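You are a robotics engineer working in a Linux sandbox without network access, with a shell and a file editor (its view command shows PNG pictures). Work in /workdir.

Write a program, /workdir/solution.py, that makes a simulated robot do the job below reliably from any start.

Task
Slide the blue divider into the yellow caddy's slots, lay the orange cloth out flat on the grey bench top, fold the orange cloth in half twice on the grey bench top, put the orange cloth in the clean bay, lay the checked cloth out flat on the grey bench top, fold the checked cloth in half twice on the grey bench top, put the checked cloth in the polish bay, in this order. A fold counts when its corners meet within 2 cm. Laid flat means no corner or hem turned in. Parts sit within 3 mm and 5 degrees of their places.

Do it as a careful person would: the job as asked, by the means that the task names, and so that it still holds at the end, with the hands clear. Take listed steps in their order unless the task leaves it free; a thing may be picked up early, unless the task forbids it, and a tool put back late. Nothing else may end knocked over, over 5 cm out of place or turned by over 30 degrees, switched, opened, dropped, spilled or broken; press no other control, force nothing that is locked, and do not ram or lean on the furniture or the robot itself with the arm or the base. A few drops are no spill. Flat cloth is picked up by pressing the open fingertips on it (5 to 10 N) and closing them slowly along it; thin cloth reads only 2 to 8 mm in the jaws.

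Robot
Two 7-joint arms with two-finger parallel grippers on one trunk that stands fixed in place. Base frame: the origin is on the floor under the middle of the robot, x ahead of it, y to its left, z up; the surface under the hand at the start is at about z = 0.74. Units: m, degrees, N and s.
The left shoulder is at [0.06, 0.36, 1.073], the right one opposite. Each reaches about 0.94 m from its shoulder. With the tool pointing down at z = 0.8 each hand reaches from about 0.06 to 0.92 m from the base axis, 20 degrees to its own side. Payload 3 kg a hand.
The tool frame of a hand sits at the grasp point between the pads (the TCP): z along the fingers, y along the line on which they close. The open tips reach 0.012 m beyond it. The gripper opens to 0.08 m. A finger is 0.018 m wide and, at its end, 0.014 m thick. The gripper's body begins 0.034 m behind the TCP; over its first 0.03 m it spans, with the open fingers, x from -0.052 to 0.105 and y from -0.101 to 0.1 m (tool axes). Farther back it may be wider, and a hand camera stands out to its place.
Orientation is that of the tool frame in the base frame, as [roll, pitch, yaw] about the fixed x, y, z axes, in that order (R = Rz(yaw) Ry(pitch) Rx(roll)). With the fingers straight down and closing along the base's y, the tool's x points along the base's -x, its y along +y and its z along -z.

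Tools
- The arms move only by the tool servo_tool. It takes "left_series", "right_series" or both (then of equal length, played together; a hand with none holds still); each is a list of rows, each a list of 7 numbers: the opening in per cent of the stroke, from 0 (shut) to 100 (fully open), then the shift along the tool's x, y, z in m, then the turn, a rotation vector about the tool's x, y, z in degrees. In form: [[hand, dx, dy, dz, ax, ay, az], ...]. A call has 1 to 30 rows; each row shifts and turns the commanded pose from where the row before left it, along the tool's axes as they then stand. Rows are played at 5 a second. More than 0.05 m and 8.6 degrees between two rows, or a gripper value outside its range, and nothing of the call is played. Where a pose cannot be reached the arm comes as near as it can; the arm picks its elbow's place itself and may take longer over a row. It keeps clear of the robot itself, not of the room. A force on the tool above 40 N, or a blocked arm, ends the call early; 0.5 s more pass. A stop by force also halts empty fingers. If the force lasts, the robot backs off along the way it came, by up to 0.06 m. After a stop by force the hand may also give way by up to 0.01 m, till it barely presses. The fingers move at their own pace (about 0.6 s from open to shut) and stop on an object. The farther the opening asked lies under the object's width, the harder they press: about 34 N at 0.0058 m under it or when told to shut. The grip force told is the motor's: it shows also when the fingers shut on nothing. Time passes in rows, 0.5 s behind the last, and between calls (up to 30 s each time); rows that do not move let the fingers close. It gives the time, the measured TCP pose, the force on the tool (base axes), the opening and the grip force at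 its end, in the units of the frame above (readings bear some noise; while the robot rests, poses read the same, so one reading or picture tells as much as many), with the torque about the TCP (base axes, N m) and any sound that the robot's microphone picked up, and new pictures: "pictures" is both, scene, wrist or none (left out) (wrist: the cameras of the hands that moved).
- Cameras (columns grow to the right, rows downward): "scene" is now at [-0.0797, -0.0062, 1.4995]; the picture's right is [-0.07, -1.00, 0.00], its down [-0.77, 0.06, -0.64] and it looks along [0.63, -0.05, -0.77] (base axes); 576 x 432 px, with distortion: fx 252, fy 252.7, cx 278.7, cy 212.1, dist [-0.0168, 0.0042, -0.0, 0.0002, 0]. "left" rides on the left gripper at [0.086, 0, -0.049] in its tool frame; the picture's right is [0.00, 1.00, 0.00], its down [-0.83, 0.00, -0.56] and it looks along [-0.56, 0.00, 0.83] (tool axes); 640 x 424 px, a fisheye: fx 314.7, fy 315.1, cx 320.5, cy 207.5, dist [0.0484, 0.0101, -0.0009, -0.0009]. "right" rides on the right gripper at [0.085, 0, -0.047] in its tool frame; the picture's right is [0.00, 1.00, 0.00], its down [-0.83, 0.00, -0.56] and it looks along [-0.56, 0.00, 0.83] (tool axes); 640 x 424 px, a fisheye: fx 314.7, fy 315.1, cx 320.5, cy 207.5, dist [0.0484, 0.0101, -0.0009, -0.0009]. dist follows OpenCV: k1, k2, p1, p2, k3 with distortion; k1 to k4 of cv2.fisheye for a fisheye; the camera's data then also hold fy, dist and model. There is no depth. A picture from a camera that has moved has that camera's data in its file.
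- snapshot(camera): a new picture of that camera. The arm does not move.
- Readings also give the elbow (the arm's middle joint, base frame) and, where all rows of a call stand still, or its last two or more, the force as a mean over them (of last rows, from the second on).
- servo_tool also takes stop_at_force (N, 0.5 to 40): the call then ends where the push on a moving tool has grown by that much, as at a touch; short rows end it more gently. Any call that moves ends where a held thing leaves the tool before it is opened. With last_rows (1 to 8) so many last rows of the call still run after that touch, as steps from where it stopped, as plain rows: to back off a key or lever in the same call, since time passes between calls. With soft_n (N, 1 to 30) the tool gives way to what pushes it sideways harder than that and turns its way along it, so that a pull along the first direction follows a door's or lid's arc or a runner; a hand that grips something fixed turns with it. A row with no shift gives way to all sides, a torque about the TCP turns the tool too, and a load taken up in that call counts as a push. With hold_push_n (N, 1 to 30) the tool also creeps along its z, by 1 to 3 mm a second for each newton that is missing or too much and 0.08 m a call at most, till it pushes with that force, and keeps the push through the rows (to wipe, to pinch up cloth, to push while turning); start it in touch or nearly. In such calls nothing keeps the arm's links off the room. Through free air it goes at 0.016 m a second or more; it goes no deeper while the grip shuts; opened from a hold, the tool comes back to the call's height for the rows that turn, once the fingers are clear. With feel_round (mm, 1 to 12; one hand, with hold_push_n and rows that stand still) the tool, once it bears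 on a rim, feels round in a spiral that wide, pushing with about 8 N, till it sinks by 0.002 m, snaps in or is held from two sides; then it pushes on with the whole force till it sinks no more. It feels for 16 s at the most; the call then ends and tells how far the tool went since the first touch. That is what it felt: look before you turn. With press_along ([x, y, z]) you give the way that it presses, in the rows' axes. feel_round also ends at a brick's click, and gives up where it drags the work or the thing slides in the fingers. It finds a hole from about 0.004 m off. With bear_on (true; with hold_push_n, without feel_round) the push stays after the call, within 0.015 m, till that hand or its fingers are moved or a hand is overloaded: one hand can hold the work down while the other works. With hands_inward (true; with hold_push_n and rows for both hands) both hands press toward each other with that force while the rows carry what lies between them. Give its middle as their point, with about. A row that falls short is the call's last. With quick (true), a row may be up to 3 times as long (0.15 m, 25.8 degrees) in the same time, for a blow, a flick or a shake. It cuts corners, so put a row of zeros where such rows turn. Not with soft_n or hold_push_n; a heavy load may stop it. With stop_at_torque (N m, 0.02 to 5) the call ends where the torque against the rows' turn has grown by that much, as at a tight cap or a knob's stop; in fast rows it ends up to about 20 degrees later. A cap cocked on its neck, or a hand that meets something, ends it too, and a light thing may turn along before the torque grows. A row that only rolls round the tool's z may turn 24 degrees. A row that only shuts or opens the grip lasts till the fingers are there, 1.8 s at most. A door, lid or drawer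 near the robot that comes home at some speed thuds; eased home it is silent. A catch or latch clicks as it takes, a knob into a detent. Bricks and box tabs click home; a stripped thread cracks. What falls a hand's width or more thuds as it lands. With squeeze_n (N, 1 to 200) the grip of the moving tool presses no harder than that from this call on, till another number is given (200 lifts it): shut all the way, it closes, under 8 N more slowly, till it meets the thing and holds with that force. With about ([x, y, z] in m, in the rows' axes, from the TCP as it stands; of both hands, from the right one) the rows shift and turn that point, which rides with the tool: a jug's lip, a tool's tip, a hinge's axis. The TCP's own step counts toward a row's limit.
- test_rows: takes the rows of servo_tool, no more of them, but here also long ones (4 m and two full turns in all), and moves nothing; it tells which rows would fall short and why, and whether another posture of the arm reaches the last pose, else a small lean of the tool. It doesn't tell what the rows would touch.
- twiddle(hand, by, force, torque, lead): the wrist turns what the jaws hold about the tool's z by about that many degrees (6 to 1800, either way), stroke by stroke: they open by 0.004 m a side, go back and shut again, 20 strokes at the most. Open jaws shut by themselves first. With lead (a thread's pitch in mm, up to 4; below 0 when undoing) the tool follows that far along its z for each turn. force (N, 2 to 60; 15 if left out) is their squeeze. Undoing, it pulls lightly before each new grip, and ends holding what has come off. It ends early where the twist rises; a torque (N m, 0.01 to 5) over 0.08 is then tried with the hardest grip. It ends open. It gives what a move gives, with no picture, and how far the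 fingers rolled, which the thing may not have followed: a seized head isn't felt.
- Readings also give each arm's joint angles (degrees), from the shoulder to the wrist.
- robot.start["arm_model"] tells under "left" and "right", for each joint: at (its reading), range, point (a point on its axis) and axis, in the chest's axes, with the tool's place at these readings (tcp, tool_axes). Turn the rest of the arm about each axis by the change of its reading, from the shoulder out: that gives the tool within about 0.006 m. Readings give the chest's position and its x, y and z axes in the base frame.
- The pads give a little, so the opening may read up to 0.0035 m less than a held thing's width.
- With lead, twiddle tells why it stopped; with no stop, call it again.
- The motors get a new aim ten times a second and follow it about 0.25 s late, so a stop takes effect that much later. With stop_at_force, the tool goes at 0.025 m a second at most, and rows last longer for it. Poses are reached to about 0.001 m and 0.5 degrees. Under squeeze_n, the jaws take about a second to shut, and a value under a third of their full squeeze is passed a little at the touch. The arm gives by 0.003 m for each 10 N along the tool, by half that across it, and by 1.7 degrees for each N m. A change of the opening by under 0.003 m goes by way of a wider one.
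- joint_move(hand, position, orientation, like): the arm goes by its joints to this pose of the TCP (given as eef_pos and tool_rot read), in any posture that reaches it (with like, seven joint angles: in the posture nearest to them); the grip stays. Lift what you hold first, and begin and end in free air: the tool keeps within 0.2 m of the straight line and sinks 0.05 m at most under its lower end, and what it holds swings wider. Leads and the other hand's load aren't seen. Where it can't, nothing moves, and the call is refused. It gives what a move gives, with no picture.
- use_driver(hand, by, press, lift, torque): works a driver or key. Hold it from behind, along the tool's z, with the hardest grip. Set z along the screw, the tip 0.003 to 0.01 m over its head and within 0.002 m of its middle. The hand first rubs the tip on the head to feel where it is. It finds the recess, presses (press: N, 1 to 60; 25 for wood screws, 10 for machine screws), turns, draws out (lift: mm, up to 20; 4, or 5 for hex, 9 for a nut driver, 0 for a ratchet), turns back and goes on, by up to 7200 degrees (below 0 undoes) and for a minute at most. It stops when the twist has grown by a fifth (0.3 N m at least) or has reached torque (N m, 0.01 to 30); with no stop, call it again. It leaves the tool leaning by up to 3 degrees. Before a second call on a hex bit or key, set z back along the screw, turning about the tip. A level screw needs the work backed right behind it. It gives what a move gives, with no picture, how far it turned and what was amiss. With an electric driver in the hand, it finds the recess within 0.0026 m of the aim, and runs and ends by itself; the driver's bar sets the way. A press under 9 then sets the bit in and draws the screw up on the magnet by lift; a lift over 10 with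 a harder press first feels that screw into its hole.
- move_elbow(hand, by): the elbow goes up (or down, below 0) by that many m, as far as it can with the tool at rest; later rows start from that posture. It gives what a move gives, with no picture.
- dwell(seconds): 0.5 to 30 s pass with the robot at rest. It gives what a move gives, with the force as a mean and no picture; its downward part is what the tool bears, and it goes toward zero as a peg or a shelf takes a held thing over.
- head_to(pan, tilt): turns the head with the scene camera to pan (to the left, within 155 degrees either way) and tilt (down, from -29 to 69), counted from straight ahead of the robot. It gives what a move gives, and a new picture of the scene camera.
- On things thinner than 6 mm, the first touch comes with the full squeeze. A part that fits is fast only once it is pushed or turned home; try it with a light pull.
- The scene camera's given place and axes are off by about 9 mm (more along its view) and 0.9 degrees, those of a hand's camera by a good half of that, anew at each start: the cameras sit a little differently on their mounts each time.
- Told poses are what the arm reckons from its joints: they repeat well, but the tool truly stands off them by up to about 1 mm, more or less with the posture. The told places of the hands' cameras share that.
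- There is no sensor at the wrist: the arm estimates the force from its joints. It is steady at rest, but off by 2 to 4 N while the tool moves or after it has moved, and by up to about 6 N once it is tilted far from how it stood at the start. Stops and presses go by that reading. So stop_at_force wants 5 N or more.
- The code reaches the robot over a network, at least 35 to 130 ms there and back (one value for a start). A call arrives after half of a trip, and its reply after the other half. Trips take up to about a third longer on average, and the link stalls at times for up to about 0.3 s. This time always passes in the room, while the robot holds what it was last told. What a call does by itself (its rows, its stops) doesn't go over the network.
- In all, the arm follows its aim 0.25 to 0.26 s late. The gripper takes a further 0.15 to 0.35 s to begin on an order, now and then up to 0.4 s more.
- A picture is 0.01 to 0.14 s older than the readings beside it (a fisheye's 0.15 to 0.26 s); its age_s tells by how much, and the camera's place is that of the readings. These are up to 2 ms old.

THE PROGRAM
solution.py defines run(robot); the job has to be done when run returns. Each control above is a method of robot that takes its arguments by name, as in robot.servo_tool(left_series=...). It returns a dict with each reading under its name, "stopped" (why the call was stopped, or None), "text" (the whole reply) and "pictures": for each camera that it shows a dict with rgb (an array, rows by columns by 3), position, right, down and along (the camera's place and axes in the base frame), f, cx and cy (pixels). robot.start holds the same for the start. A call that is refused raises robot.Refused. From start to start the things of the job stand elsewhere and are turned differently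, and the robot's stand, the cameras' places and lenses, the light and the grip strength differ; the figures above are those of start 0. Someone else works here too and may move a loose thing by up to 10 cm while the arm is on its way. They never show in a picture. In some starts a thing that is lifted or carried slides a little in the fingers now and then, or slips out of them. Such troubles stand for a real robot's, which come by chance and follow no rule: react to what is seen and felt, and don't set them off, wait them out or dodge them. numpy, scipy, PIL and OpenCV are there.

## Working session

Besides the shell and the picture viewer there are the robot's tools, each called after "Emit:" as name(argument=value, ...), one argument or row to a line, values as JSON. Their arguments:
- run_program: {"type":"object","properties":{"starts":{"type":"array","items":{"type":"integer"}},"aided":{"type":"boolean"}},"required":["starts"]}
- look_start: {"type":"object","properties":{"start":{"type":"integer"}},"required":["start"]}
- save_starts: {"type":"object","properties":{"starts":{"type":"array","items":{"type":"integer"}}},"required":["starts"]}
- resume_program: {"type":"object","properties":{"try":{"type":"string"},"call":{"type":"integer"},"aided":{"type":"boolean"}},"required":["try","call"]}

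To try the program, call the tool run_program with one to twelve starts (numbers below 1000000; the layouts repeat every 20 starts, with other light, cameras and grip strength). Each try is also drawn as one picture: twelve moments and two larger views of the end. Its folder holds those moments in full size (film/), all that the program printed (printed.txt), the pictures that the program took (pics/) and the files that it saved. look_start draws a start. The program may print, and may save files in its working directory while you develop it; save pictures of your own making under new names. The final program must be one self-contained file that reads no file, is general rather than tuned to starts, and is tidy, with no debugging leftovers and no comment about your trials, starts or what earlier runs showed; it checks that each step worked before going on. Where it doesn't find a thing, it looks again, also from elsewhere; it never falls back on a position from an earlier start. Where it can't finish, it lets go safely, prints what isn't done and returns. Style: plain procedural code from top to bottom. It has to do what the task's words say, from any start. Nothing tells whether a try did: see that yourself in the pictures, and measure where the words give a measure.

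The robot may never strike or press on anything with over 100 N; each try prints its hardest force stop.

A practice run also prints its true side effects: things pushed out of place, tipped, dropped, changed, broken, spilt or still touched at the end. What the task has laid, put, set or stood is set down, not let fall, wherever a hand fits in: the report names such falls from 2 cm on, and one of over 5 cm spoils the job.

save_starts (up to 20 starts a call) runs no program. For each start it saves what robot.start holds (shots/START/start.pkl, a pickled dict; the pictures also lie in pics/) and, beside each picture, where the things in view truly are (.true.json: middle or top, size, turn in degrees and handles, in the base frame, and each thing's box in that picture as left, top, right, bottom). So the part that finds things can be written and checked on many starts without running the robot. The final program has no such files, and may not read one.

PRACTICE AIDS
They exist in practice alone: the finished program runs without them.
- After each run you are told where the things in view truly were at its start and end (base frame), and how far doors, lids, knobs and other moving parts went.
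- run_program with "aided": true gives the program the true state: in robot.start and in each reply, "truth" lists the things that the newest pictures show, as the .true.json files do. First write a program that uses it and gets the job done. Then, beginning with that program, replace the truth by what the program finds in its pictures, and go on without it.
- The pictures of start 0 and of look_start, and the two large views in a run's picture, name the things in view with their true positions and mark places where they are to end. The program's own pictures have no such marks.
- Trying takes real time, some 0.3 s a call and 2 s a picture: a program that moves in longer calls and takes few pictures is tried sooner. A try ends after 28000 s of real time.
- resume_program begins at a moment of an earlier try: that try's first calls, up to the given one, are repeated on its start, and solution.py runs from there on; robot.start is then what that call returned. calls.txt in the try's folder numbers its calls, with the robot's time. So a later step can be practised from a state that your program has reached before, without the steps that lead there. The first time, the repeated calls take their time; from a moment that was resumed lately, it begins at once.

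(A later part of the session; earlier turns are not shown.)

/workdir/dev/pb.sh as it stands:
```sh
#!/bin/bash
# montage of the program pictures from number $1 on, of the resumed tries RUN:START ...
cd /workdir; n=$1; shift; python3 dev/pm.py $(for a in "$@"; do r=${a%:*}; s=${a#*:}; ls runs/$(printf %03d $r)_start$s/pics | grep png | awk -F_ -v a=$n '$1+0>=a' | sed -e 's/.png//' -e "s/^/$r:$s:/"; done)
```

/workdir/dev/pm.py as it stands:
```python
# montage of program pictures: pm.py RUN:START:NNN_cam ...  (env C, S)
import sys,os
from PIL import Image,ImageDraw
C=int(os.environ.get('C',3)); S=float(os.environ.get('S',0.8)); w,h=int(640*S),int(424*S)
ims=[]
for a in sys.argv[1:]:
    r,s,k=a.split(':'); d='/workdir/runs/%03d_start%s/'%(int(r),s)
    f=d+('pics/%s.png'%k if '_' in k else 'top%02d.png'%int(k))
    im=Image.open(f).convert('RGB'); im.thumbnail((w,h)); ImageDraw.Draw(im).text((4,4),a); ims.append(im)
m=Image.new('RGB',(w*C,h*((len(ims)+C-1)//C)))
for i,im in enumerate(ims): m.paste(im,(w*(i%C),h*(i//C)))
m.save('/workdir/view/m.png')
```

```bash
cd /workdir; C=2 S=0.9 dev/pb.sh 150 25:0; grep -A3 "^touch" runs/025_start0/log.txt | tail -5 | cut -c1-250; grep -l "held thing left" runs/*/log.txt | wc -l; grep -h "held thing left" runs/*/log.txt | cut -c1-90 | sed 's/call [0-9]*//' | sort | uniq -c | sort -rn | head
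```

```text
--
touch #18 t=253(498) | L [0.4449, -0.1025, 0.7566] F[-0.2, 2.8, 5.9] w54.5 | R [0.5044, -0.1842, 0.7557] F[-0.4, 1.1, 9.7] w55.1 elb 0.24 [12, 28, 8, 135, 27, 24, -132]
   STOP call 19 stopped in row 10 (left hand): the held thing left the tool; the commanded pose is now the measured one
pinch #19 t=257(516) | L [0.4456, -0.1034, 0.757] F[1.4, 0.5, 2.0] w13.2 | R [0.506, -0.1838, 0.7558] F[0.0, 1.3, 3.0] w13.5 elb 0.24 [12, 28, 8, 134, 27, 24, -132]
    gathered ora [[342, -154, 743], [528, -15, 745], [530, -17, 741], [338, -157, 741]] open 0.44 top 0.76 sides [232, 5, 238, 5]
18
      2    STOP  stopped in row 5 (left hand): the held thing left the tool; the commanded 
      2    STOP  stopped in row 3 (right hand): the held thing left the tool; the commande
      1    STOP  stopped in row 5 (right hand): the held thing left the tool; the commanded
      1    STOP  stopped in row 5 (right hand): the held thing left the tool; the commande
      1    STOP  stopped in row 4 (right hand): the held thing left the tool; the commanded
      1    STOP  stopped in row 4 (right hand): the held thing left the tool; the commande
      1    STOP  stopped in row 4 (left hand): the held thing left the tool; the commanded 
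      1    STOP  stopped in row 4 (left hand): the held thing left the tool; the commanded
      1    STOP  stopped in row 3 (left hand): the held thing left the tool; the commanded 
      1    STOP  stopped in row 27 (right hand): the held thing left the tool; the commande
```

View /workdir/view/m.png

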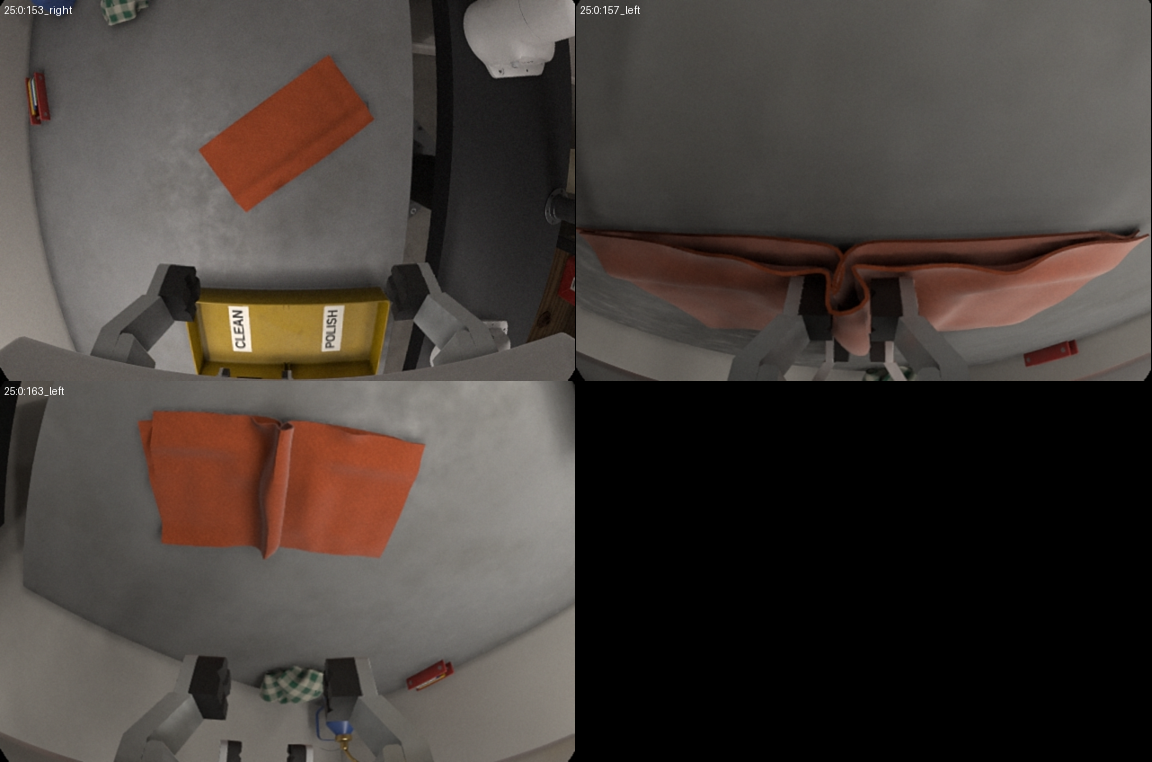

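```bash
cd /workdir; wc -l src/*.py; cat src/10_motion.py
```

```text
  157 src/10_motion.py
  292 src/20_vision.py
  143 src/30_divider.py
  478 src/40_cloth.py
   24 src/90_run.py
 1094 total
import cv2
import numpy as np
from scipy.optimize import least_squares
from scipy.spatial.transform import Rotation

# Measures of the bench, the parts and the hands (m).
BENCH = 0.74
FLOOR = BENCH + 0.004
CADDY = np.array([0.3793, 0.1995, 0.054])
LABEL = np.array([0.0402, 0.12, 0.0])
BAY = 0.095
DIVIDER = np.array([0.189, 0.004, 0.067])
OFF_MIDDLE = 0.022
CLOTH = {"orange": 0.274, "checked": 0.274}
TIP = 0.012
STROKE = 0.08
PRESS = 0.0022
PINCH = 0.04
LENS = np.array([0.086, 0.0, -0.049])
SHOULDER = {"left": np.array([0.06, 0.36]), "right": np.array([0.06, -0.36])}
MID_HEADING = {"left": -55.0, "right": 55.0}
HANDS = ("left", "right")

# What is known of the robot and the room during a run.
W = {}


# ---------------------------------------------------------------- moving
# A pose is [x, y, z, heading, lean, roll]. With no lean or roll the fingers point
# down, close across the heading, and the hand's camera looks along the heading.

def unit(v):
    return v / np.linalg.norm(v)


def bearing(v):
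    return np.degrees(np.arctan2(v[1], v[0]))


def toward(heading):
    return np.array([np.cos(np.radians(heading)), np.sin(np.radians(heading))])


def wrap(angle, middle, span=360.0):
    return (angle - middle + span / 2) % span - span / 2 + middle


def spin(heading):
    return Rotation.from_euler("z", heading, degrees=True).as_matrix()


def tool_axes(p):
    return Rotation.from_euler("ZYX", [p[3], -p[4], p[5]], degrees=True).as_matrix() * [-1, 1, -1]


def pose(hand):
    axes = Rotation.from_euler("xyz", W["now"][hand + "_tool_rot"], degrees=True).as_matrix()
    heading, pitch, roll = Rotation.from_matrix(axes * [-1, 1, -1]).as_euler("ZYX", degrees=True)
    return np.array([*W["now"][hand + "_eef_pos"], wrap(heading, MID_HEADING[hand]), -pitch, roll])


def above(xy, height, heading, lean=0.0, roll=0.0):
    """The pose with the fingertips this high over the bench."""
    return np.array([xy[0], xy[1], BENCH + TIP + height, heading, lean, roll])


def lens_at(x, y, z, heading, lean=-24.0):
    """The pose that brings the hand's camera to this place."""
    p = np.array([x, y, z, heading, lean, 0.0])
    p[:3] -= tool_axes(p) @ LENS
    return p


def raised(p, by):
    return p + [0, 0, by, 0, 0, 0]


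def play(paths, openings=None, **options):
    """Plays up to 30 poses a hand, one to a row. With no openings for the rows, those in W["opening"] hold."""
    for hand, path in paths.items():
        last, rows = pose(hand), []
        for i, p in enumerate(path):
            if openings is not None:
                W["opening"][hand] = float(openings[i])
            axes = tool_axes(last)
            turn = Rotation.from_matrix(axes.T @ tool_axes(p)).as_rotvec(degrees=True)
            rows.append([100 * W["opening"][hand] / STROKE, *(axes.T @ (p[:3] - last[:3])).tolist(), *turn.tolist()])
            last = p
        options[hand + "_series"] = rows
    W["now"] = W["robot"].servo_tool(**options)
    return W["now"]["stopped"]


def move(ways, step=0.045, rest=0, **options):
    """Takes each hand through its poses, the hands in step. True if all arrive."""
    ways = {hand: np.atleast_2d(way) for hand, way in ways.items()}
    paths = {hand: [pose(hand)] for hand in ways}
    for i in range(max(len(way) for way in ways.values())):
        legs = {hand: way[min(i, len(way) - 1)] - paths[hand][-1] for hand, way in ways.items()}
        count = max(max(np.linalg.norm(d[:3]) / step, np.abs(d[3:]).sum() / 8.4) for d in legs.values())
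        count = max(1, int(np.ceil(count)))
        for hand, d in legs.items():
            paths[hand] += [paths[hand][-1] + d * (k + 1) / count for k in range(count)]
    paths = {hand: path[1:] + path[-1:] * rest for hand, path in paths.items()}
    for first in range(0, len(paths[next(iter(paths))]), 30):
        part = {hand: path[first:first + 30] for hand, path in paths.items()}
        stopped = play(part, **options)
        off = [np.abs(pose(hand) - path[-1]) for hand, path in part.items()]
        if stopped or max(max(d[:3].max() / 0.008, d[3:].max() / 4) for d in off) > 1:
            if not (stopped and "as much as" in stopped): log("   SHORT", np.round(off, 3).tolist(), W["now"]["text"].split("\n")[-1][:250])  #DEV
            return False
    return True


def grip(hands, opening, rows=1, **options):
    """Sets the opening of these hands, which stand still."""
    for hand in hands:
        W["opening"][hand] = opening
    return play({hand: [pose(hand)] * rows for hand in hands}, **options)


def width(hand):
    return W["now"][hand + "_grip_width"]


def straighten(hand):
    """Swings the elbow back over the line from the shoulder to the hand, away from the wall."""
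    p, q = pose(hand), W["now"][hand + "_joint angles"]
    aim, mirror = bearing(p[:2] - SHOULDER[hand]), -1 if hand == "left" else 1
    like = [mirror * aim, q[1], 0.0, q[3], 0.0, q[5], mirror * (aim - p[3])]
    log("   straighten", hand, q)  #DEV
    try:
        W["now"] = W["robot"].joint_move(hand=hand, position=p[:3].tolist(), orientation=W["now"][hand + "_tool_rot"], like=[float(a) for a in like])
    except W["robot"].Refused:
        log("   REFUSED")  #DEV
        pass


def travel(goals, height=0.10, **options):
    """Brings free hands to their goals, the fingertips at least this high on the way."""
    ways, level = {}, BENCH + TIP + height
    for hand, goal in goals.items():
        if abs(W["now"][hand + "_joint angles"][2]) > {"left": 45, "right": 18}[hand]:
            move({hand: raised(pose(hand), max(0, level - pose(hand)[2]))})
            straighten(hand)
        way = np.atleast_2d(goal)
        start = pose(hand)
        ways[hand] = [raised(start, max(0, level - start[2])), raised(way[0], max(0, level - way[0][2])), *way]
    return move(ways, **options)


def resting(hand):
    """Where a hand waits, out of the other's way."""
    y = W["caddy"][1]
    return above([0.52, y - 0.04], 0.16, -90) if hand == "left" else above([0.60, y - 0.56], 0.20, 80)
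```

```bash
cd /workdir; cat src/40_cloth.py
```

```text
# ---------------------------------------------------------------- cloths in pictures

def cloth_in(picture, name):
    """The cloth's outline on the bench as points 4 mm apart, and whether all of it shows."""
    cell, x0, y0 = 0.002, W["front"] - 0.06, W["wall"] + 0.004
    view, clear = top_view(picture, (x0, x0 + 0.74), (y0, W["caddy"][1] + 0.25), BENCH + 0.003, cell)
    tone = cv2.GaussianBlur(balanced(view), (0, 0), 0.6)
    red, green, blue = np.moveaxis(tone / (tone.mean(2, keepdims=True) + 0.03), 2, 0)
    orange = (red - green > 0.42) & (green > 0.9 * blue)
    if name == "orange":
        mask = orange & (green < 0.66 * red)
    else:
        squares = clear & (green - red > 0.10) & (green - blue > 0.06)
        foreign = grown(orange | (green - blue > 0.45) | (blue - green > 0.2), 3)
        mask = (green - blue > 0.045) & grown(squares, 16) & ~foreign
    mask = cv2.morphologyEx((mask & clear).astype(np.uint8), cv2.MORPH_OPEN, np.ones((3, 3), np.uint8))
    parts = blobs(mask, 600)
    if not parts:
        return None, False
    part = filled(parts[0])
    rim = rim_of(part)[:, ::-1] * cell + [x0, y0]
    rim = np.mean([np.roll(rim, k, 0) for k in (-1, 0, 1)], axis=0)
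    run = np.concatenate([[0], np.cumsum(np.linalg.norm(np.diff(rim, axis=0), axis=1))])
    even = np.arange(0, run[-1], 0.004)
    return np.column_stack([np.interp(even, run, rim[:, k]) for k in (0, 1)]), not (grown(part, 3) & ~clear).any()


def area_of(outline):
    return cv2.contourArea(outline.astype(np.float32))


def centre_of(outline):
    m = cv2.moments(outline.astype(np.float32))
    return np.array([m["m10"], m["m01"]]) / m["m00"]


def depth_in(outline, points):
    """How far each point lies inside the outline."""
    ring = outline.astype(np.float32)
    return np.array([cv2.pointPolygonTest(ring, (float(x), float(y)), True) for x, y in points])


def look_at(name):
    """The cloth's outline, seen from above by the right hand; None if it is nowhere to be seen."""
    W["opening"].update(left=STROKE, right=STROKE)
    middle = np.array([W["front"] + 0.22, W["caddy"][1] - 0.37])
    places = [middle + d for d in ([0, 0], [0.15, -0.25], [0.15, 0.15], [-0.05, 0.28])]
    spot, outline = W["seen"].get(name, middle), None
    for _ in range(6):
        spot = np.clip(spot, [0.46, W["wall"] + 0.16], [0.66, W["caddy"][1] - 0.25])
        travel({"left": resting("left"), "right": lens_at(*spot, 1.21, 90)}, rest=2)
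        W["picture"] = photo("right")
        outline, whole = cloth_in(W["picture"], name)
        if outline is None:
            if not places:
                return None
            spot = places.pop(0)
            continue
        W["seen"][name] = spot = (outline.min(0) + outline.max(0)) / 2
        if whole:
            break
    snapshot_log(name, outline)  #DEV
    return outline


def rectangle_around(outline, size, ahead=0.0):
    """The corners of the rectangle of this size whose sides run along most of the outline.

    Seen roughly along the heading ahead, they come as far left, far right, near right, near left; size is (along, across).
    """
    best = (-np.inf, None)
    for heading in ahead + np.arange(-45, 45, 1.0):
        axes = spin(heading)[:2, :2]
        points = outline @ axes
        low, high = np.percentile(points, [3, 97], axis=0)
        options = np.array([low + size / 2, (low + high) / 2, high - size / 2])
        for middle in ([a, b] for a in options[:, 0] for b in options[:, 1]):
            outside = (np.abs(points - middle) - size / 2).max(1)
            score = np.exp(-(outside / 0.006) ** 2).sum() - (outside > 0.012).sum()
            if score > best[0]:
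                best = (score, (middle + np.array([[1, 1], [1, -1], [-1, -1], [-1, 1]]) * size / 2) @ axes.T)
    return best[1]


def trued(outline, corners):
    """The corners at which the outline's sides meet, each side taken as a straight line near the rectangle's."""
    lines = []
    for a, b in zip(corners, np.roll(corners, -1, 0)):
        p, q = (np.median(nearest(outline, a + np.linspace(*part, 15)[:, None] * (b - a)), axis=0) for part in ((0.08, 0.45), (0.55, 0.92)))
        lines.append(np.cross([*p, 1], [*q, 1]))
    meets = np.cross(np.roll(lines, 1, 0), lines)
    return meets[:, :2] / meets[:, 2:]


def nearest(outline, points):
    return outline[np.linalg.norm(outline[None] - points[:, None], axis=2).argmin(1)]


def own_corners(outline, corners):
    """The outline's points that stand out farthest toward the rectangle's corners."""
    outward = corners - corners.mean(0)
    return outline[(outward @ outline.T).argmax(1)]


def shortfall(outline, corners):
    """How far the outline stays from the rectangle at its corners, and at worst along its sides."""
    sides = np.vstack([a + np.linspace(0.1, 0.9, 17)[:, None] * (b - a) for a, b in zip(corners, np.roll(corners, -1, 0))])
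    return np.linalg.norm(nearest(outline, corners) - corners, axis=1), np.linalg.norm(nearest(outline, sides) - sides, axis=1).max()


def tips_of(outline, trail):
    """The outline's tips, each with a guess (0 to 1) whether it is a corner of the cloth.

    What hung lowest is a corner, so the tips that lie farthest along the trail of the last laying count most.
    """
    before, after = np.roll(outline, 6, 0) - outline, np.roll(outline, -6, 0) - outline
    angle = np.abs(wrap(bearing(before.T) - bearing(after.T), 0))
    hull = cv2.convexHull(outline.astype(np.float32))[:, 0]
    sharpest = angle <= np.min([np.roll(angle, k) for k in range(-5, 6)], axis=0)
    tips = []
    for i in np.flatnonzero(sharpest & (angle < 155) & (depth_in(hull, outline) < 0.008)):
        likely = 0.45 * np.clip((130 - angle[i]) / 35, 0, 1)
        if trail is not None:
            likely += 0.55 * np.clip(1 - ((outline - outline[i]) @ trail).max() / 0.10, 0, 1)
        tips.append((outline[i], likely))
    return tips


# ---------------------------------------------------------------- handling cloth
# A hold is (place, heading, lean); holds come in a dict by hand.

def free_at(hand, xy, heading, lean=0.0):
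    """Whether the hand reaches the bench there, clear of the wall and the caddy."""
    reach = np.linalg.norm(xy - 0.2 * np.sin(np.radians(lean)) * toward(heading) - SHOULDER[hand])
    if not 0.30 < reach < 0.81 or abs(heading - MID_HEADING[hand]) > 125 or xy[0] < W["front"] + 0.02:
        return False
    body = [[a, b] for a in (-0.112, -0.03, 0.052) for b in (-0.10, -0.05, 0, 0.05, 0.10) if a > -0.1 or abs(b) < 0.06]
    body = xy + np.array(body) @ spin(heading)[:2, :2].T
    from_caddy = np.abs((body - W["caddy"][:2]) @ spin(W["caddy"][2])[:2, :2]) - CADDY[:2] / 2
    return body[:, 1].min() > W["wall"] + 0.015 and from_caddy.max(1).min() > 0.003


def leans(gap):
    """How far the left and the right hand lean apart to keep their wrists clear, with the fingers this far apart."""
    both = max(0.205 - gap, 0) / 0.2
    left = max(both / 2, min(both, 0.26))
    return np.degrees(np.arcsin([left, both - left]))


def spot_near(outline, tip, heading, fingers):
    """The place on the cloth nearest to one of its tips; with fingers, both open fingertips stand on the cloth there."""
    grid = tip + np.mgrid[-0.045:0.046:0.003, -0.045:0.046:0.003].reshape(2, -1).T
    finger = (PINCH / 2 + 0.007) * toward(heading + 90)
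    lack = 4 * (0.014 - depth_in(outline, grid)).clip(0)
    for side in (-1, 1):
        lack += fingers * (0.004 - depth_in(outline, grid + side * finger)).clip(0)
    return grid[np.argmin(np.linalg.norm(grid - tip, axis=1) + lack)]


def pair_holds(left, right):
    """Holds for both hands at these places, the fingers closing across the line between them; None if out of reach."""
    heading, gap = bearing(right - left), np.linalg.norm(right - left)
    holds = {"left": (left, heading, leans(gap)[0]), "right": (right, heading + 180, leans(gap)[1])}
    fine = gap > 0.09 and bearing(left - SHOULDER["left"]) - 118 < heading < bearing(right - SHOULDER["right"]) - 60
    return holds if fine and all(free_at(hand, *holds[hand]) for hand in HANDS) else None


def tip_holds(outline, a, b, fingers):
    left, right = (a, b) if a[1] > b[1] else (b, a)
    return pair_holds(*(spot_near(outline, tip, bearing(right - left), fingers) for tip in (left, right)))


def held(hands):
    return all(0.0012 < width(hand) < 0.02 for hand in hands)


def touch(holds, opening):
    """Sets the open fingertips on the cloth."""
    for hand in holds:
        W["opening"][hand] = opening
    ways = {hand: [above(xy, height, *turn) for height in (0.07, 0.025)] for hand, (xy, *turn) in holds.items()}
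    if not travel({hand: ways.get(hand, resting(hand)) for hand in HANDS}, height=0.07):
        return False
    move({hand: [above(xy, height, *turn) for height in (0.009, 0.004, 0.001)] for hand, (xy, *turn) in holds.items()}, step=0.009, rest=1)
    say("touch", holds)  #DEV
    return True


def pinch(holds, opening, press=PRESS, pinned=(0.0, 0.0)):
    """Presses the open fingertips on the cloth and closes them slowly along it. True if each hand has some.

    With pinned, the finger on that side stays where it is.
    """
    if not touch(holds, opening):
        return False
    steps = np.linspace(opening, 0, int(opening / V["stride"]) + 1)
    creep = [np.array([*np.multiply(pinned, opening - gap) / 2, -press - 0.0002 * (i % 2), 0, 0, 0]) for i, gap in enumerate([opening, opening, *steps, 0])]
    play({hand: [pose(hand) + shift for shift in creep] for hand in holds}, [opening, *steps, 0, 0], squeeze_n=30)
    say("pinch", holds)  #DEV
    if not held(holds):
        let_go(holds)
    return held(holds)


def let_go(hands, opening=0.035):
    grip(hands, opening)
    move({hand: raised(pose(hand), 0.05) for hand in hands}, step=0.025)


def slide(holds, shift):
    """Draws the cloth along the bench under the pressing fingertips."""
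    if touch(holds, 0.02):
        down = {hand: raised(pose(hand), -0.7 * PRESS) for hand in holds}
        move({hand: [p, p, p + [*shift, 0, 0, 0, 0]] for hand, p in down.items()}, step=0.02, rest=1)
        say("slid", holds)  #DEV
        move({hand: raised(pose(hand), 0.03) for hand in holds}, step=0.015)


def abreast(gap, x, y, height, tilt=0.0, heading=-90.0):
    """Poses for both hands side by side, the left one at x, y; with tilt the fingers point toward the robot."""
    return {"left": above([x, y], height, heading, leans(gap)[0], -tilt),
            "right": above([x, y] + gap * toward(heading), height, heading + 180, leans(gap)[1], tilt)}


def carry(gap, course, **options):
    """Takes both hands side by side through a course. True if they still hold the cloth."""
    return move({hand: [abreast(gap, *stop)[hand] for stop in course] for hand in HANDS}, **options) and held(HANDS)


def hoist(hands, height):
    return move({hand: raised(pose(hand), height) for hand in hands}, step=0.025) and held(hands)


def set_down(hands):
    """Brings whatever the hands still hold back over the bench, lowers it and lets go."""
    if any(held([hand]) for hand in hands):
        inward = max(0.0, W["front"] + 0.25 - min(pose(hand)[0] for hand in hands))
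        upright = {hand: pose(hand) * [1, 1, 1, 1, 1, 0] + [inward, 0, 0.02, 0, 0, 0] for hand in hands}
        move({hand: [p, above(p[:2], 0.03, *p[3:])] for hand, p in upright.items()}, step=0.03)
    let_go(hands)


def draw_in(gap, length, course):
    """Lets the held cloth down before the bench's edge and draws it in over that edge, which smooths it."""
    out, y, lean = W["front"] - 0.035, lane(), leans(gap)[0]
    fine = carry(gap, [(out, y, length, 45 - 0.8 * lean), (out, y, 0.045 + 0.0006 * lean, 45 - 0.8 * lean)], rest=1)
    say("out")  #DEV
    if V["pics"]: cl(W["name"], "hang")  #DEV
    if fine and carry(gap, course, step=0.025):
        say("laid")  #DEV
        let_go(HANDS, 0.03)
        return True
    set_down(HANDS)
    return False


def lane():
    """The y along which the left hand lays cloth down, clear of the caddy."""
    return W["caddy"][1] - 0.255


def stretch(holds):
    """Pinches the cloth with both hands, lifts it and draws it taut. Gives the gap between the hands."""
    if not pinch(holds, PINCH):
        return None
    gap = np.linalg.norm(holds["left"][0] - holds["right"][0])
    if hoist(HANDS, 0.08) and carry(gap, [(0.58, lane(), 0.27)], step=0.035):
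        move({"right": above([0.58, lane() - max(gap, 0.35)], 0.27, 90)}, step=0.004, stop_at_force=6)
        say("taut %.3f" % (lane() - pose("right")[1]))  #DEV
        if held(HANDS):
            return lane() - pose("right")[1] - 0.004
    set_down(HANDS)
    return None


def spread(name, holds):
    """Opens the cloth between both hands and lays it down away from the robot. Gives the direction in which it trails."""
    gap = stretch(holds)
    if gap and draw_in(gap, 0.25, [(0.62, lane(), 0.03), (0.68, lane(), 0.01)]):
        W["seen"][name] = np.array([0.57, lane() - gap / 2])
        return np.array([-1.0, 0.0])
    return None


def smooth(name, holds):
    """Lays the cloth down toward the robot by its near hem, and lets that hem fall open over the bench's edge."""
    gap = stretch(holds)
    if gap:
        edge, y = W["front"] + V["edge"], lane()
        course = [(0.80, y, 0.27, -35), (0.79, y, 0.25, -35), (0.63, y, 0.20, -15), (edge + 0.09, y, 0.06, 25), (edge, y, 0.04, 45)]
        if gap > 0.2 and carry(gap, course[:2], rest=1) and carry(gap, course[2:], step=0.03):
            say("at edge")  #DEV
            grip(HANDS, 0.035)
            move({hand: pose(hand) + [0.06, 0, 0.08, 0, 0, 0] for hand in HANDS}, step=0.03)
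            carry(gap, [(edge + 0.22, y, 0.14, 0)])
        else:
            draw_in(gap, 0.25, [(0.62, y, 0.03), (0.68, y, 0.01)])
        W["seen"][name] = np.array([edge + 0.1, y - gap / 2])


def draw_out(name, outline, tips):
    """Lets the cloth hang from one of its tips and draws it out on the bench. Gives the direction in which it trails."""
    centre = centre_of(outline)
    for tip in [*tips, centre]:
        across = bearing(centre - tip)
        for heading in sorted((wrap(across + turn, 55) for turn in (0, 180, 90, -90)), key=lambda h: abs(h - 60)):
            spot = spot_near(outline, tip, heading, 1)
            if free_at("right", spot, heading):
                log("draw", np.round(spot, 3), round(heading))  #DEV
                start, end = W["wall"] + 0.13, lane() - 0.01
                course = [above([0.50 + 0.08 * t, start + t * (end - start)], height, 90) for t, height in ((0, 0.33), (0.4, 0.25), (0.8, 0.12), (1, 0.012))]
                if pinch({"right": (spot, heading, 0.0)}, PINCH + 0.01):
                    fine = hoist(["right"], 0.22) and move({"right": course[0]}, rest=1) and move({"right": course[1:]}, step=0.035)
                    (let_go if fine else set_down)(["right"])
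                    W["seen"][name] = pose("right")[:2] - [0.03, 0.13]
                return np.array([0.0, -1.0])
    return None


def clear_away(name):
    """Moves this cloth to the far right, out of the space in which the other one is folded."""
    goal = np.array([0.77, W["wall"] + 0.10])
    for _ in range(3):
        outline = look_at(name)
        if outline is None or not ((outline[:, 0] < 0.78) & (outline[:, 1] > W["wall"] + 0.25)).any():
            return
        spot = np.clip(centre_of(outline), [0, W["wall"] + 0.125], [0.81, 1])
        if pinch({"right": (spot, 0.0, 0.0)}, 0.06):
            move({"right": [above(spot, 0.19, 0), above(goal, 0.19, -80), above(goal, 0.035, -80)]})
            let_go(["right"])
            W["seen"][name] = goal


def best_holds(outline, side, trail, doubt):
    """Holds at the two tips that are most likely the ends of one hem; with doubt, chance has a part in the choice."""
    tips, pairs = tips_of(outline, trail), []
    for i, (a, likely_a) in enumerate(tips):
        for b, likely_b in tips[:i]:
            apart, beside = np.linalg.norm(a - b), (outline - a) @ toward(bearing(b - a) + 90)
            score = likely_a + likely_b + 5 * min(apart, side) - 15 * max(0, apart - side - 0.015) - 12 * min(beside.max(), -beside.min())
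            pairs.append((score + doubt * W["chance"].normal(), a, b))
    for score, a, b in sorted(pairs, key=lambda pair: -pair[0])[:12]:
        holds = tip_holds(outline, a, b, V["fingers"]) if score > 0.4 else None
        if holds:
            log("pair score %.2f" % score, np.round(a, 3), np.round(b, 3), "off true", off_true([a, b]))  #DEV
            return holds
    return None


def crease_holds(corners, insets=(0.018, 0.018)):
    """Holds for both hands at the middles of the left and the right side, a little toward the half that will lie on top."""
    left, right = (corners[0] + corners[3]) / 2, (corners[1] + corners[2]) / 2
    inward, back = unit(right - left), V["bias1"] * unit(corners[3] - corners[0])
    return pair_holds(left + insets[0] * inward + back, right - insets[1] * inward + back)


def lay_flat(name):
    """Spreads the cloth until it lies flat where both hands can fold it. Gives its corners."""
    side, trail, best, stalled = CLOTH[name], None, 0.0, 0
    for turn in range(V["rounds"] + 1):
        outline = look_at(name)
        if outline is None:
            return None
        corners = rectangle_around(outline, np.full(2, side))
        at_corners, at_sides = shortfall(outline, corners)
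        share, tips = area_of(outline) / side ** 2, own_corners(outline, corners)
        log("state", name, turn, "share %.2f" % share, "corners", np.round(at_corners * 1000), "sides %.0f" % (at_sides * 1000), "true", off_true(corners), "open", truth(name + " cloth")["lies_open"])  #DEV
        if share > 0.65 and outline[:, 0].min() < W["front"] + 0.005:
            holds = tip_holds(outline, tips[0], tips[1], 0)
            if holds:
                log("slide")  #DEV
                shift = np.array([max(W["front"] + 0.05, 0.39) + side - tips[:2, 0].mean(), 0])
                slide(holds, shift)
                W["seen"][name] = W["seen"][name] + shift
                continue
        if at_corners.max() < V["flat"] and at_sides < 0.011 and share > 0.94 and crease_holds(corners):
            return trued(outline, corners)
        if turn == V["rounds"] or late():  #DEV
            return corners if share > 0.88 and crease_holds(corners) else None  #DEV
        stalled = 0 if share > best + 0.03 else stalled + 1
        best = max(best, share)
        vary(share)  #DEV
        holds = tip_holds(outline, tips[3], tips[2], V["fingers2"]) if share > 0.72 and stalled % 3 < 2 else None
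        if holds and np.linalg.norm(tips[3] - tips[2]) > side - 0.05:
            log("hem")  #DEV
            smooth(name, holds)
            trail = None
            continue
        holds = best_holds(outline, side, trail, 0.2 * stalled) if stalled < 4 or share > 0.72 else None
        if holds:
            trail = spread(name, holds)
        else:
            tips = sorted(tips_of(outline, trail), key=lambda tip: -tip[1] + 0.3 * W["chance"].normal())
            trail, best, stalled = draw_out(name, outline, [tip for tip, _ in tips]), 0.0, 0
    return None


def folded(name, size, ahead):
    """The corners of the cloth if it lies as a rectangle of this size."""
    outline = look_at(name)
    if outline is None:
        return None
    corners = rectangle_around(outline, size, ahead)
    at_corners, at_sides = shortfall(outline, corners)
    q = trued(outline, corners)  #DEV
    log("FOLDED", np.round(size, 2), "corners", np.round(at_corners * 1000), "sides %.0f" % (at_sides * 1000), "quad", np.round(1000 * np.linalg.norm(q - np.roll(q, -1, 0), axis=1)), "PAIRS", pairs(name))  #DEV
    W["outline"] = outline
    return trued(outline, corners) if at_corners.max() < 0.025 and depth_in(corners, outline).min() > -0.025 else None


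def lift_crease(name, holds, opening):
    """Pinches the cloth along its middle and lifts it, so that it hangs in two halves. Gives the gap between the hands."""
    if holds and pinch(holds, opening):
        photo("left"); cl(name, "gathered")  #DEV
        if hoist(HANDS, CLOTH[name] / 2):
            return np.linalg.norm(holds["left"][0] - holds["right"][0])
        set_down(HANDS)
    return None


def fold_first(name, corners):
    """Halves the flat cloth and leaves it aslant, so that both hands reach across it. Gives its corners."""
    side, gap = CLOTH[name], lift_crease(name, crease_holds(corners), V["op1"])
    if gap:
        pivot = np.array([max(W["front"] + 0.10, 0.39), lane() - gap - 0.02])
        course = [(*(pivot + (gap + 0.02) * toward(90 - turn)), height, 0, -90 - turn) for turn, height in ((0, 0.025), (18, 0.015), (36, 0.012), (55, 0.01))]
        if draw_in(gap, side / 2, course):
            W["seen"][name] = pivot + [0.08, 0.13]
            return folded(name, np.array([side, side / 2]), 35)
    return None


def fold_second(name, corners):
    """Halves the cloth again, across its first crease. Gives its corners."""
    side, gap = CLOTH[name], lift_crease(name, crease_holds(corners, (V["hem_in"], V["crease_in"])), V["op2"])
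    if gap:
        end = max(W["front"] + 0.17, 0.45)
        if draw_in(gap, side / 2, [(end - 0.06, lane(), 0.03), (end, lane(), V["low2"])]):
            W["seen"][name] = np.array([end - 0.05, lane() - gap / 2])
            return folded(name, np.full(2, side / 2), 0)
    return None


def end_of(outline, inward):
    """The middle of the end at which this direction enters the folded cloth."""
    aside = np.array([-inward[1], inward[0]])
    along, across = outline @ inward, outline @ aside
    band = across[np.abs(along - np.percentile(along, 3) - 0.04) < 0.02]
    middle = (np.percentile(band, 20) + np.percentile(band, 80)) / 2
    return middle * aside + np.median(along[(np.abs(across - middle) < 0.045) & (along < along.min() + 0.05)]) * inward


def pinch_edge(edge, inward, depth, press, heading):
    """Pins the cloth with one fingertip this far in and pushes its edge up against that finger with the other."""
    opening, heading = depth + V["off"], wrap(bearing(inward) - 90, heading, 180)
    return pinch({"left": (edge + (depth - opening / 2) * inward, heading, 0.0, V["roll"] * toward(heading + 90) @ inward)}, opening, press, inward)


def stow(name, bay, corners):
    """Takes the folded cloth by its last crease and lays it into its bay."""
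    along, length, inward = W["bay"][bay], CLOTH[name] / 2 - V["deep"], unit(corners[3] - corners[0])
    if not pinch_edge(end_of(W["outline"], inward), inward, V["deep"], V["press3"], -90):
        return False
    photo("left"); cl(name, "edge")  #DEV
    heading, sense = W["caddy"][2] - 180 * (along > 0), -1 if along > 0 else 1
    start = pose("left")
    fine = move({"left": [above(start[:2] + 0.5 * length * inward, 0.7 * length, start[3]), above(start[:2] + length * inward, length + 0.10, start[3])]}, step=0.02)
    fine = fine and move({"left": above(in_caddy(along, -sense * 0.07), length + 0.10, heading)}, step=0.035, rest=2)
    say("over bay", ["left"]); photo("left"); cl(name, "hang")  #DEV
    course = [(-0.075, length + 0.025), (-0.02, 0.78 * length), (0.02, 0.45 * length), (0.07 - V["deep"], V["low"])]
    move({"left": [above(in_caddy(along, sense * across), height, heading) for across, height in course]}, step=0.015)
    say("in bay", ["left"]); photo("left"); cl(name, "down")  #DEV
    grip(["left"], 0.04)
    move({"left": raised(pose("left"), 0.10)}, step=0.02)
    W["opening"]["left"] = STROKE
    travel({"left": lens_at(*in_caddy(along), 1.08, -90)}, rest=2)
    photo("left"); cl(name, "stowed"); log("STOWED", pairs(name))  #DEV
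    return True
```

```bash
cd /workdir; cat dev/x18.py; cat dev/b.sh; cat build.sh; cat dev/x11.py; cat dev/sr.sh; cat dev/pb.sh; ls dev runs 2>/dev/null | head -100
```

```text
V = dict(pics=True, stride=0.005,bias1=0.0015,op1=0.05,op2=0.055,hem_in=0.02,crease_in=0.014,low2=0.018)
def run(robot):
    name=resume(robot); W["opening"].update(left=STROKE,right=STROKE)
    V.update(OVER); log("VARIANT",OVER)
    corners=folded(name,np.full(2,0.274),0); log(np.round(corners,4).tolist())
    corners=fold_first(name,corners)
    if corners is not None:
        log(np.round(corners,4).tolist())
        corners=fold_second(name,corners)
    travel({"left": lens_at(*(W["seen"][name]-[0.04,0]), 0.96, 0),"right":resting("right")}, rest=2)
    photo("left")
#!/bin/bash
# b.sh xNN "k=v,..."
cd /workdir; ./build.sh dev ../dev/$1.py >/dev/null && echo "OVER=dict($2)" >> solution.py && python3 -m py_compile solution.py && echo built
#!/bin/bash
# build.sh dev [runfile] | final
cd /workdir/src
if [ "$1" = final ]; then cat [0-8]*.py 90_run.py | grep -v '#DEV' > ../solution.py
else cat [0-8]*.py ../dev/aid.py ../dev/res.py ${2:-90_run.py} > ../solution.py; fi
python3 -m py_compile ../solution.py && wc -l ../solution.py
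V = dict(pics=False, rounds=14, flat=0.012, edge=0.012, fingers=1.25, fingers2=1.25, bias1=0.003)
def pick(**k):
    c={a:RND.choice(b) for a,b in k.items()}; V.update(c); log("VARIANT",c)
def late(): return W["now"]["clock"]>V["until"]
def vary(share):
    if share>0.72: pick(edge=[0.004,0.02],fingers2=[0,1.25])
    else: pick(fingers=[0,1.25])
def run(robot):
    robot=Spy(robot)
    W.update(robot=robot, now=robot.start, opening=dict.fromkeys(HANDS, STROKE), seen={}, chance=np.random.default_rng(1),
             mount={camera: np.zeros(6) for camera in ("scene", *HANDS)}, divider=(np.zeros(3), np.eye(3)))
    survey()
    W["name"]="checked"; clear_away("checked")
    for name,bay,until in (("orange","clean",290),):
        W["name"]=name; V.update(until=until)
        corners=lay_flat(name)
        V.update(pics=True)
        pick(bias2=[0.006],hems=[0,0.018],op2=[0.06,0.07],tilt=[35,45],pz=[0.002],deep=[0.025],aside=[0.0,0.025],across=[0.04],low=[0.016,0.03])
        if corners is not None: corners=fold_first(name,corners)
        if corners is not None: corners=fold_second(name,corners)
        if corners is not None: stow(name,bay,corners)
    say("end")
#!/bin/bash
# short log of resumed tries
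for f in "$@"; do echo "== $f"; grep -vE "^(look|touch|out|laid|   straighten|RESUMED)" runs/$f/log.txt | sed -e 's/ elb .*//' -e 's/#[0-9]* t=[0-9]*([0-9]*)//' -e 's/ sides \[.*//' -e 's/  */ /g' -e "s/'//g" | cut -c1-${N:-170}; done
#!/bin/bash
# montage of the program pictures from number $1 on, of the resumed tries RUN:START ...
cd /workdir; n=$1; shift; python3 dev/pm.py $(for a in "$@"; do r=${a%:*}; s=${a#*:}; ls runs/$(printf %03d $r)_start$s/pics | grep png | awk -F_ -v a=$n '$1+0>=a' | sed -e 's/.png//' -e "s/^/$r:$s:/"; done)
dev:
aid.py
b.sh
base.py
e1.py
e2.py
e3.py
e4.py
fake.py
fake2.py
fake3.py
mkres.py
mont.py
old2_40_cloth.py
old3_40_cloth.py
old4_40_cloth.py
old5_40_cloth.py
old_40_cloth.py
pa.sh
pb.sh
pm.py
res.py
sl.sh
sr.sh
t_cal.py
t_col.py
t_div.py
t_div2.py
t_fold.py
t_geo.py
t_grid.py
t_held.py
t_kind.py
t_lab.py
t_low.py
t_off.py
t_pair.py
t_res.py
t_rounds.py
t_short.py
t_sing.py
t_stop.py
t_stop2.py
t_tips.py
t_var.py
t_zoom.py
tools.py
vis.py
x10.py
x11.py
x12.py
x13.py
x14.py
x15.py
x16.py
x17.py
x18.py
x7.py
x8.py
x9.py

runs:
002_start0
003_start0
004_start0
004_start10
004_start15
004_start17
005_start0
005_start1
005_start10
005_start11
005_start2
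005_start3
005_start4
005_start5
005_start6
005_start7
005_start8
005_start9
006_start0
006_start1
006_start10
006_start11
006_start2
006_start3
006_start4
006_start5
006_start6
006_start7
006_start8
006_start9
007_start0
007_start1
007_start10
007_start11
007_start2
007_start3
007_start4
007_start5
```

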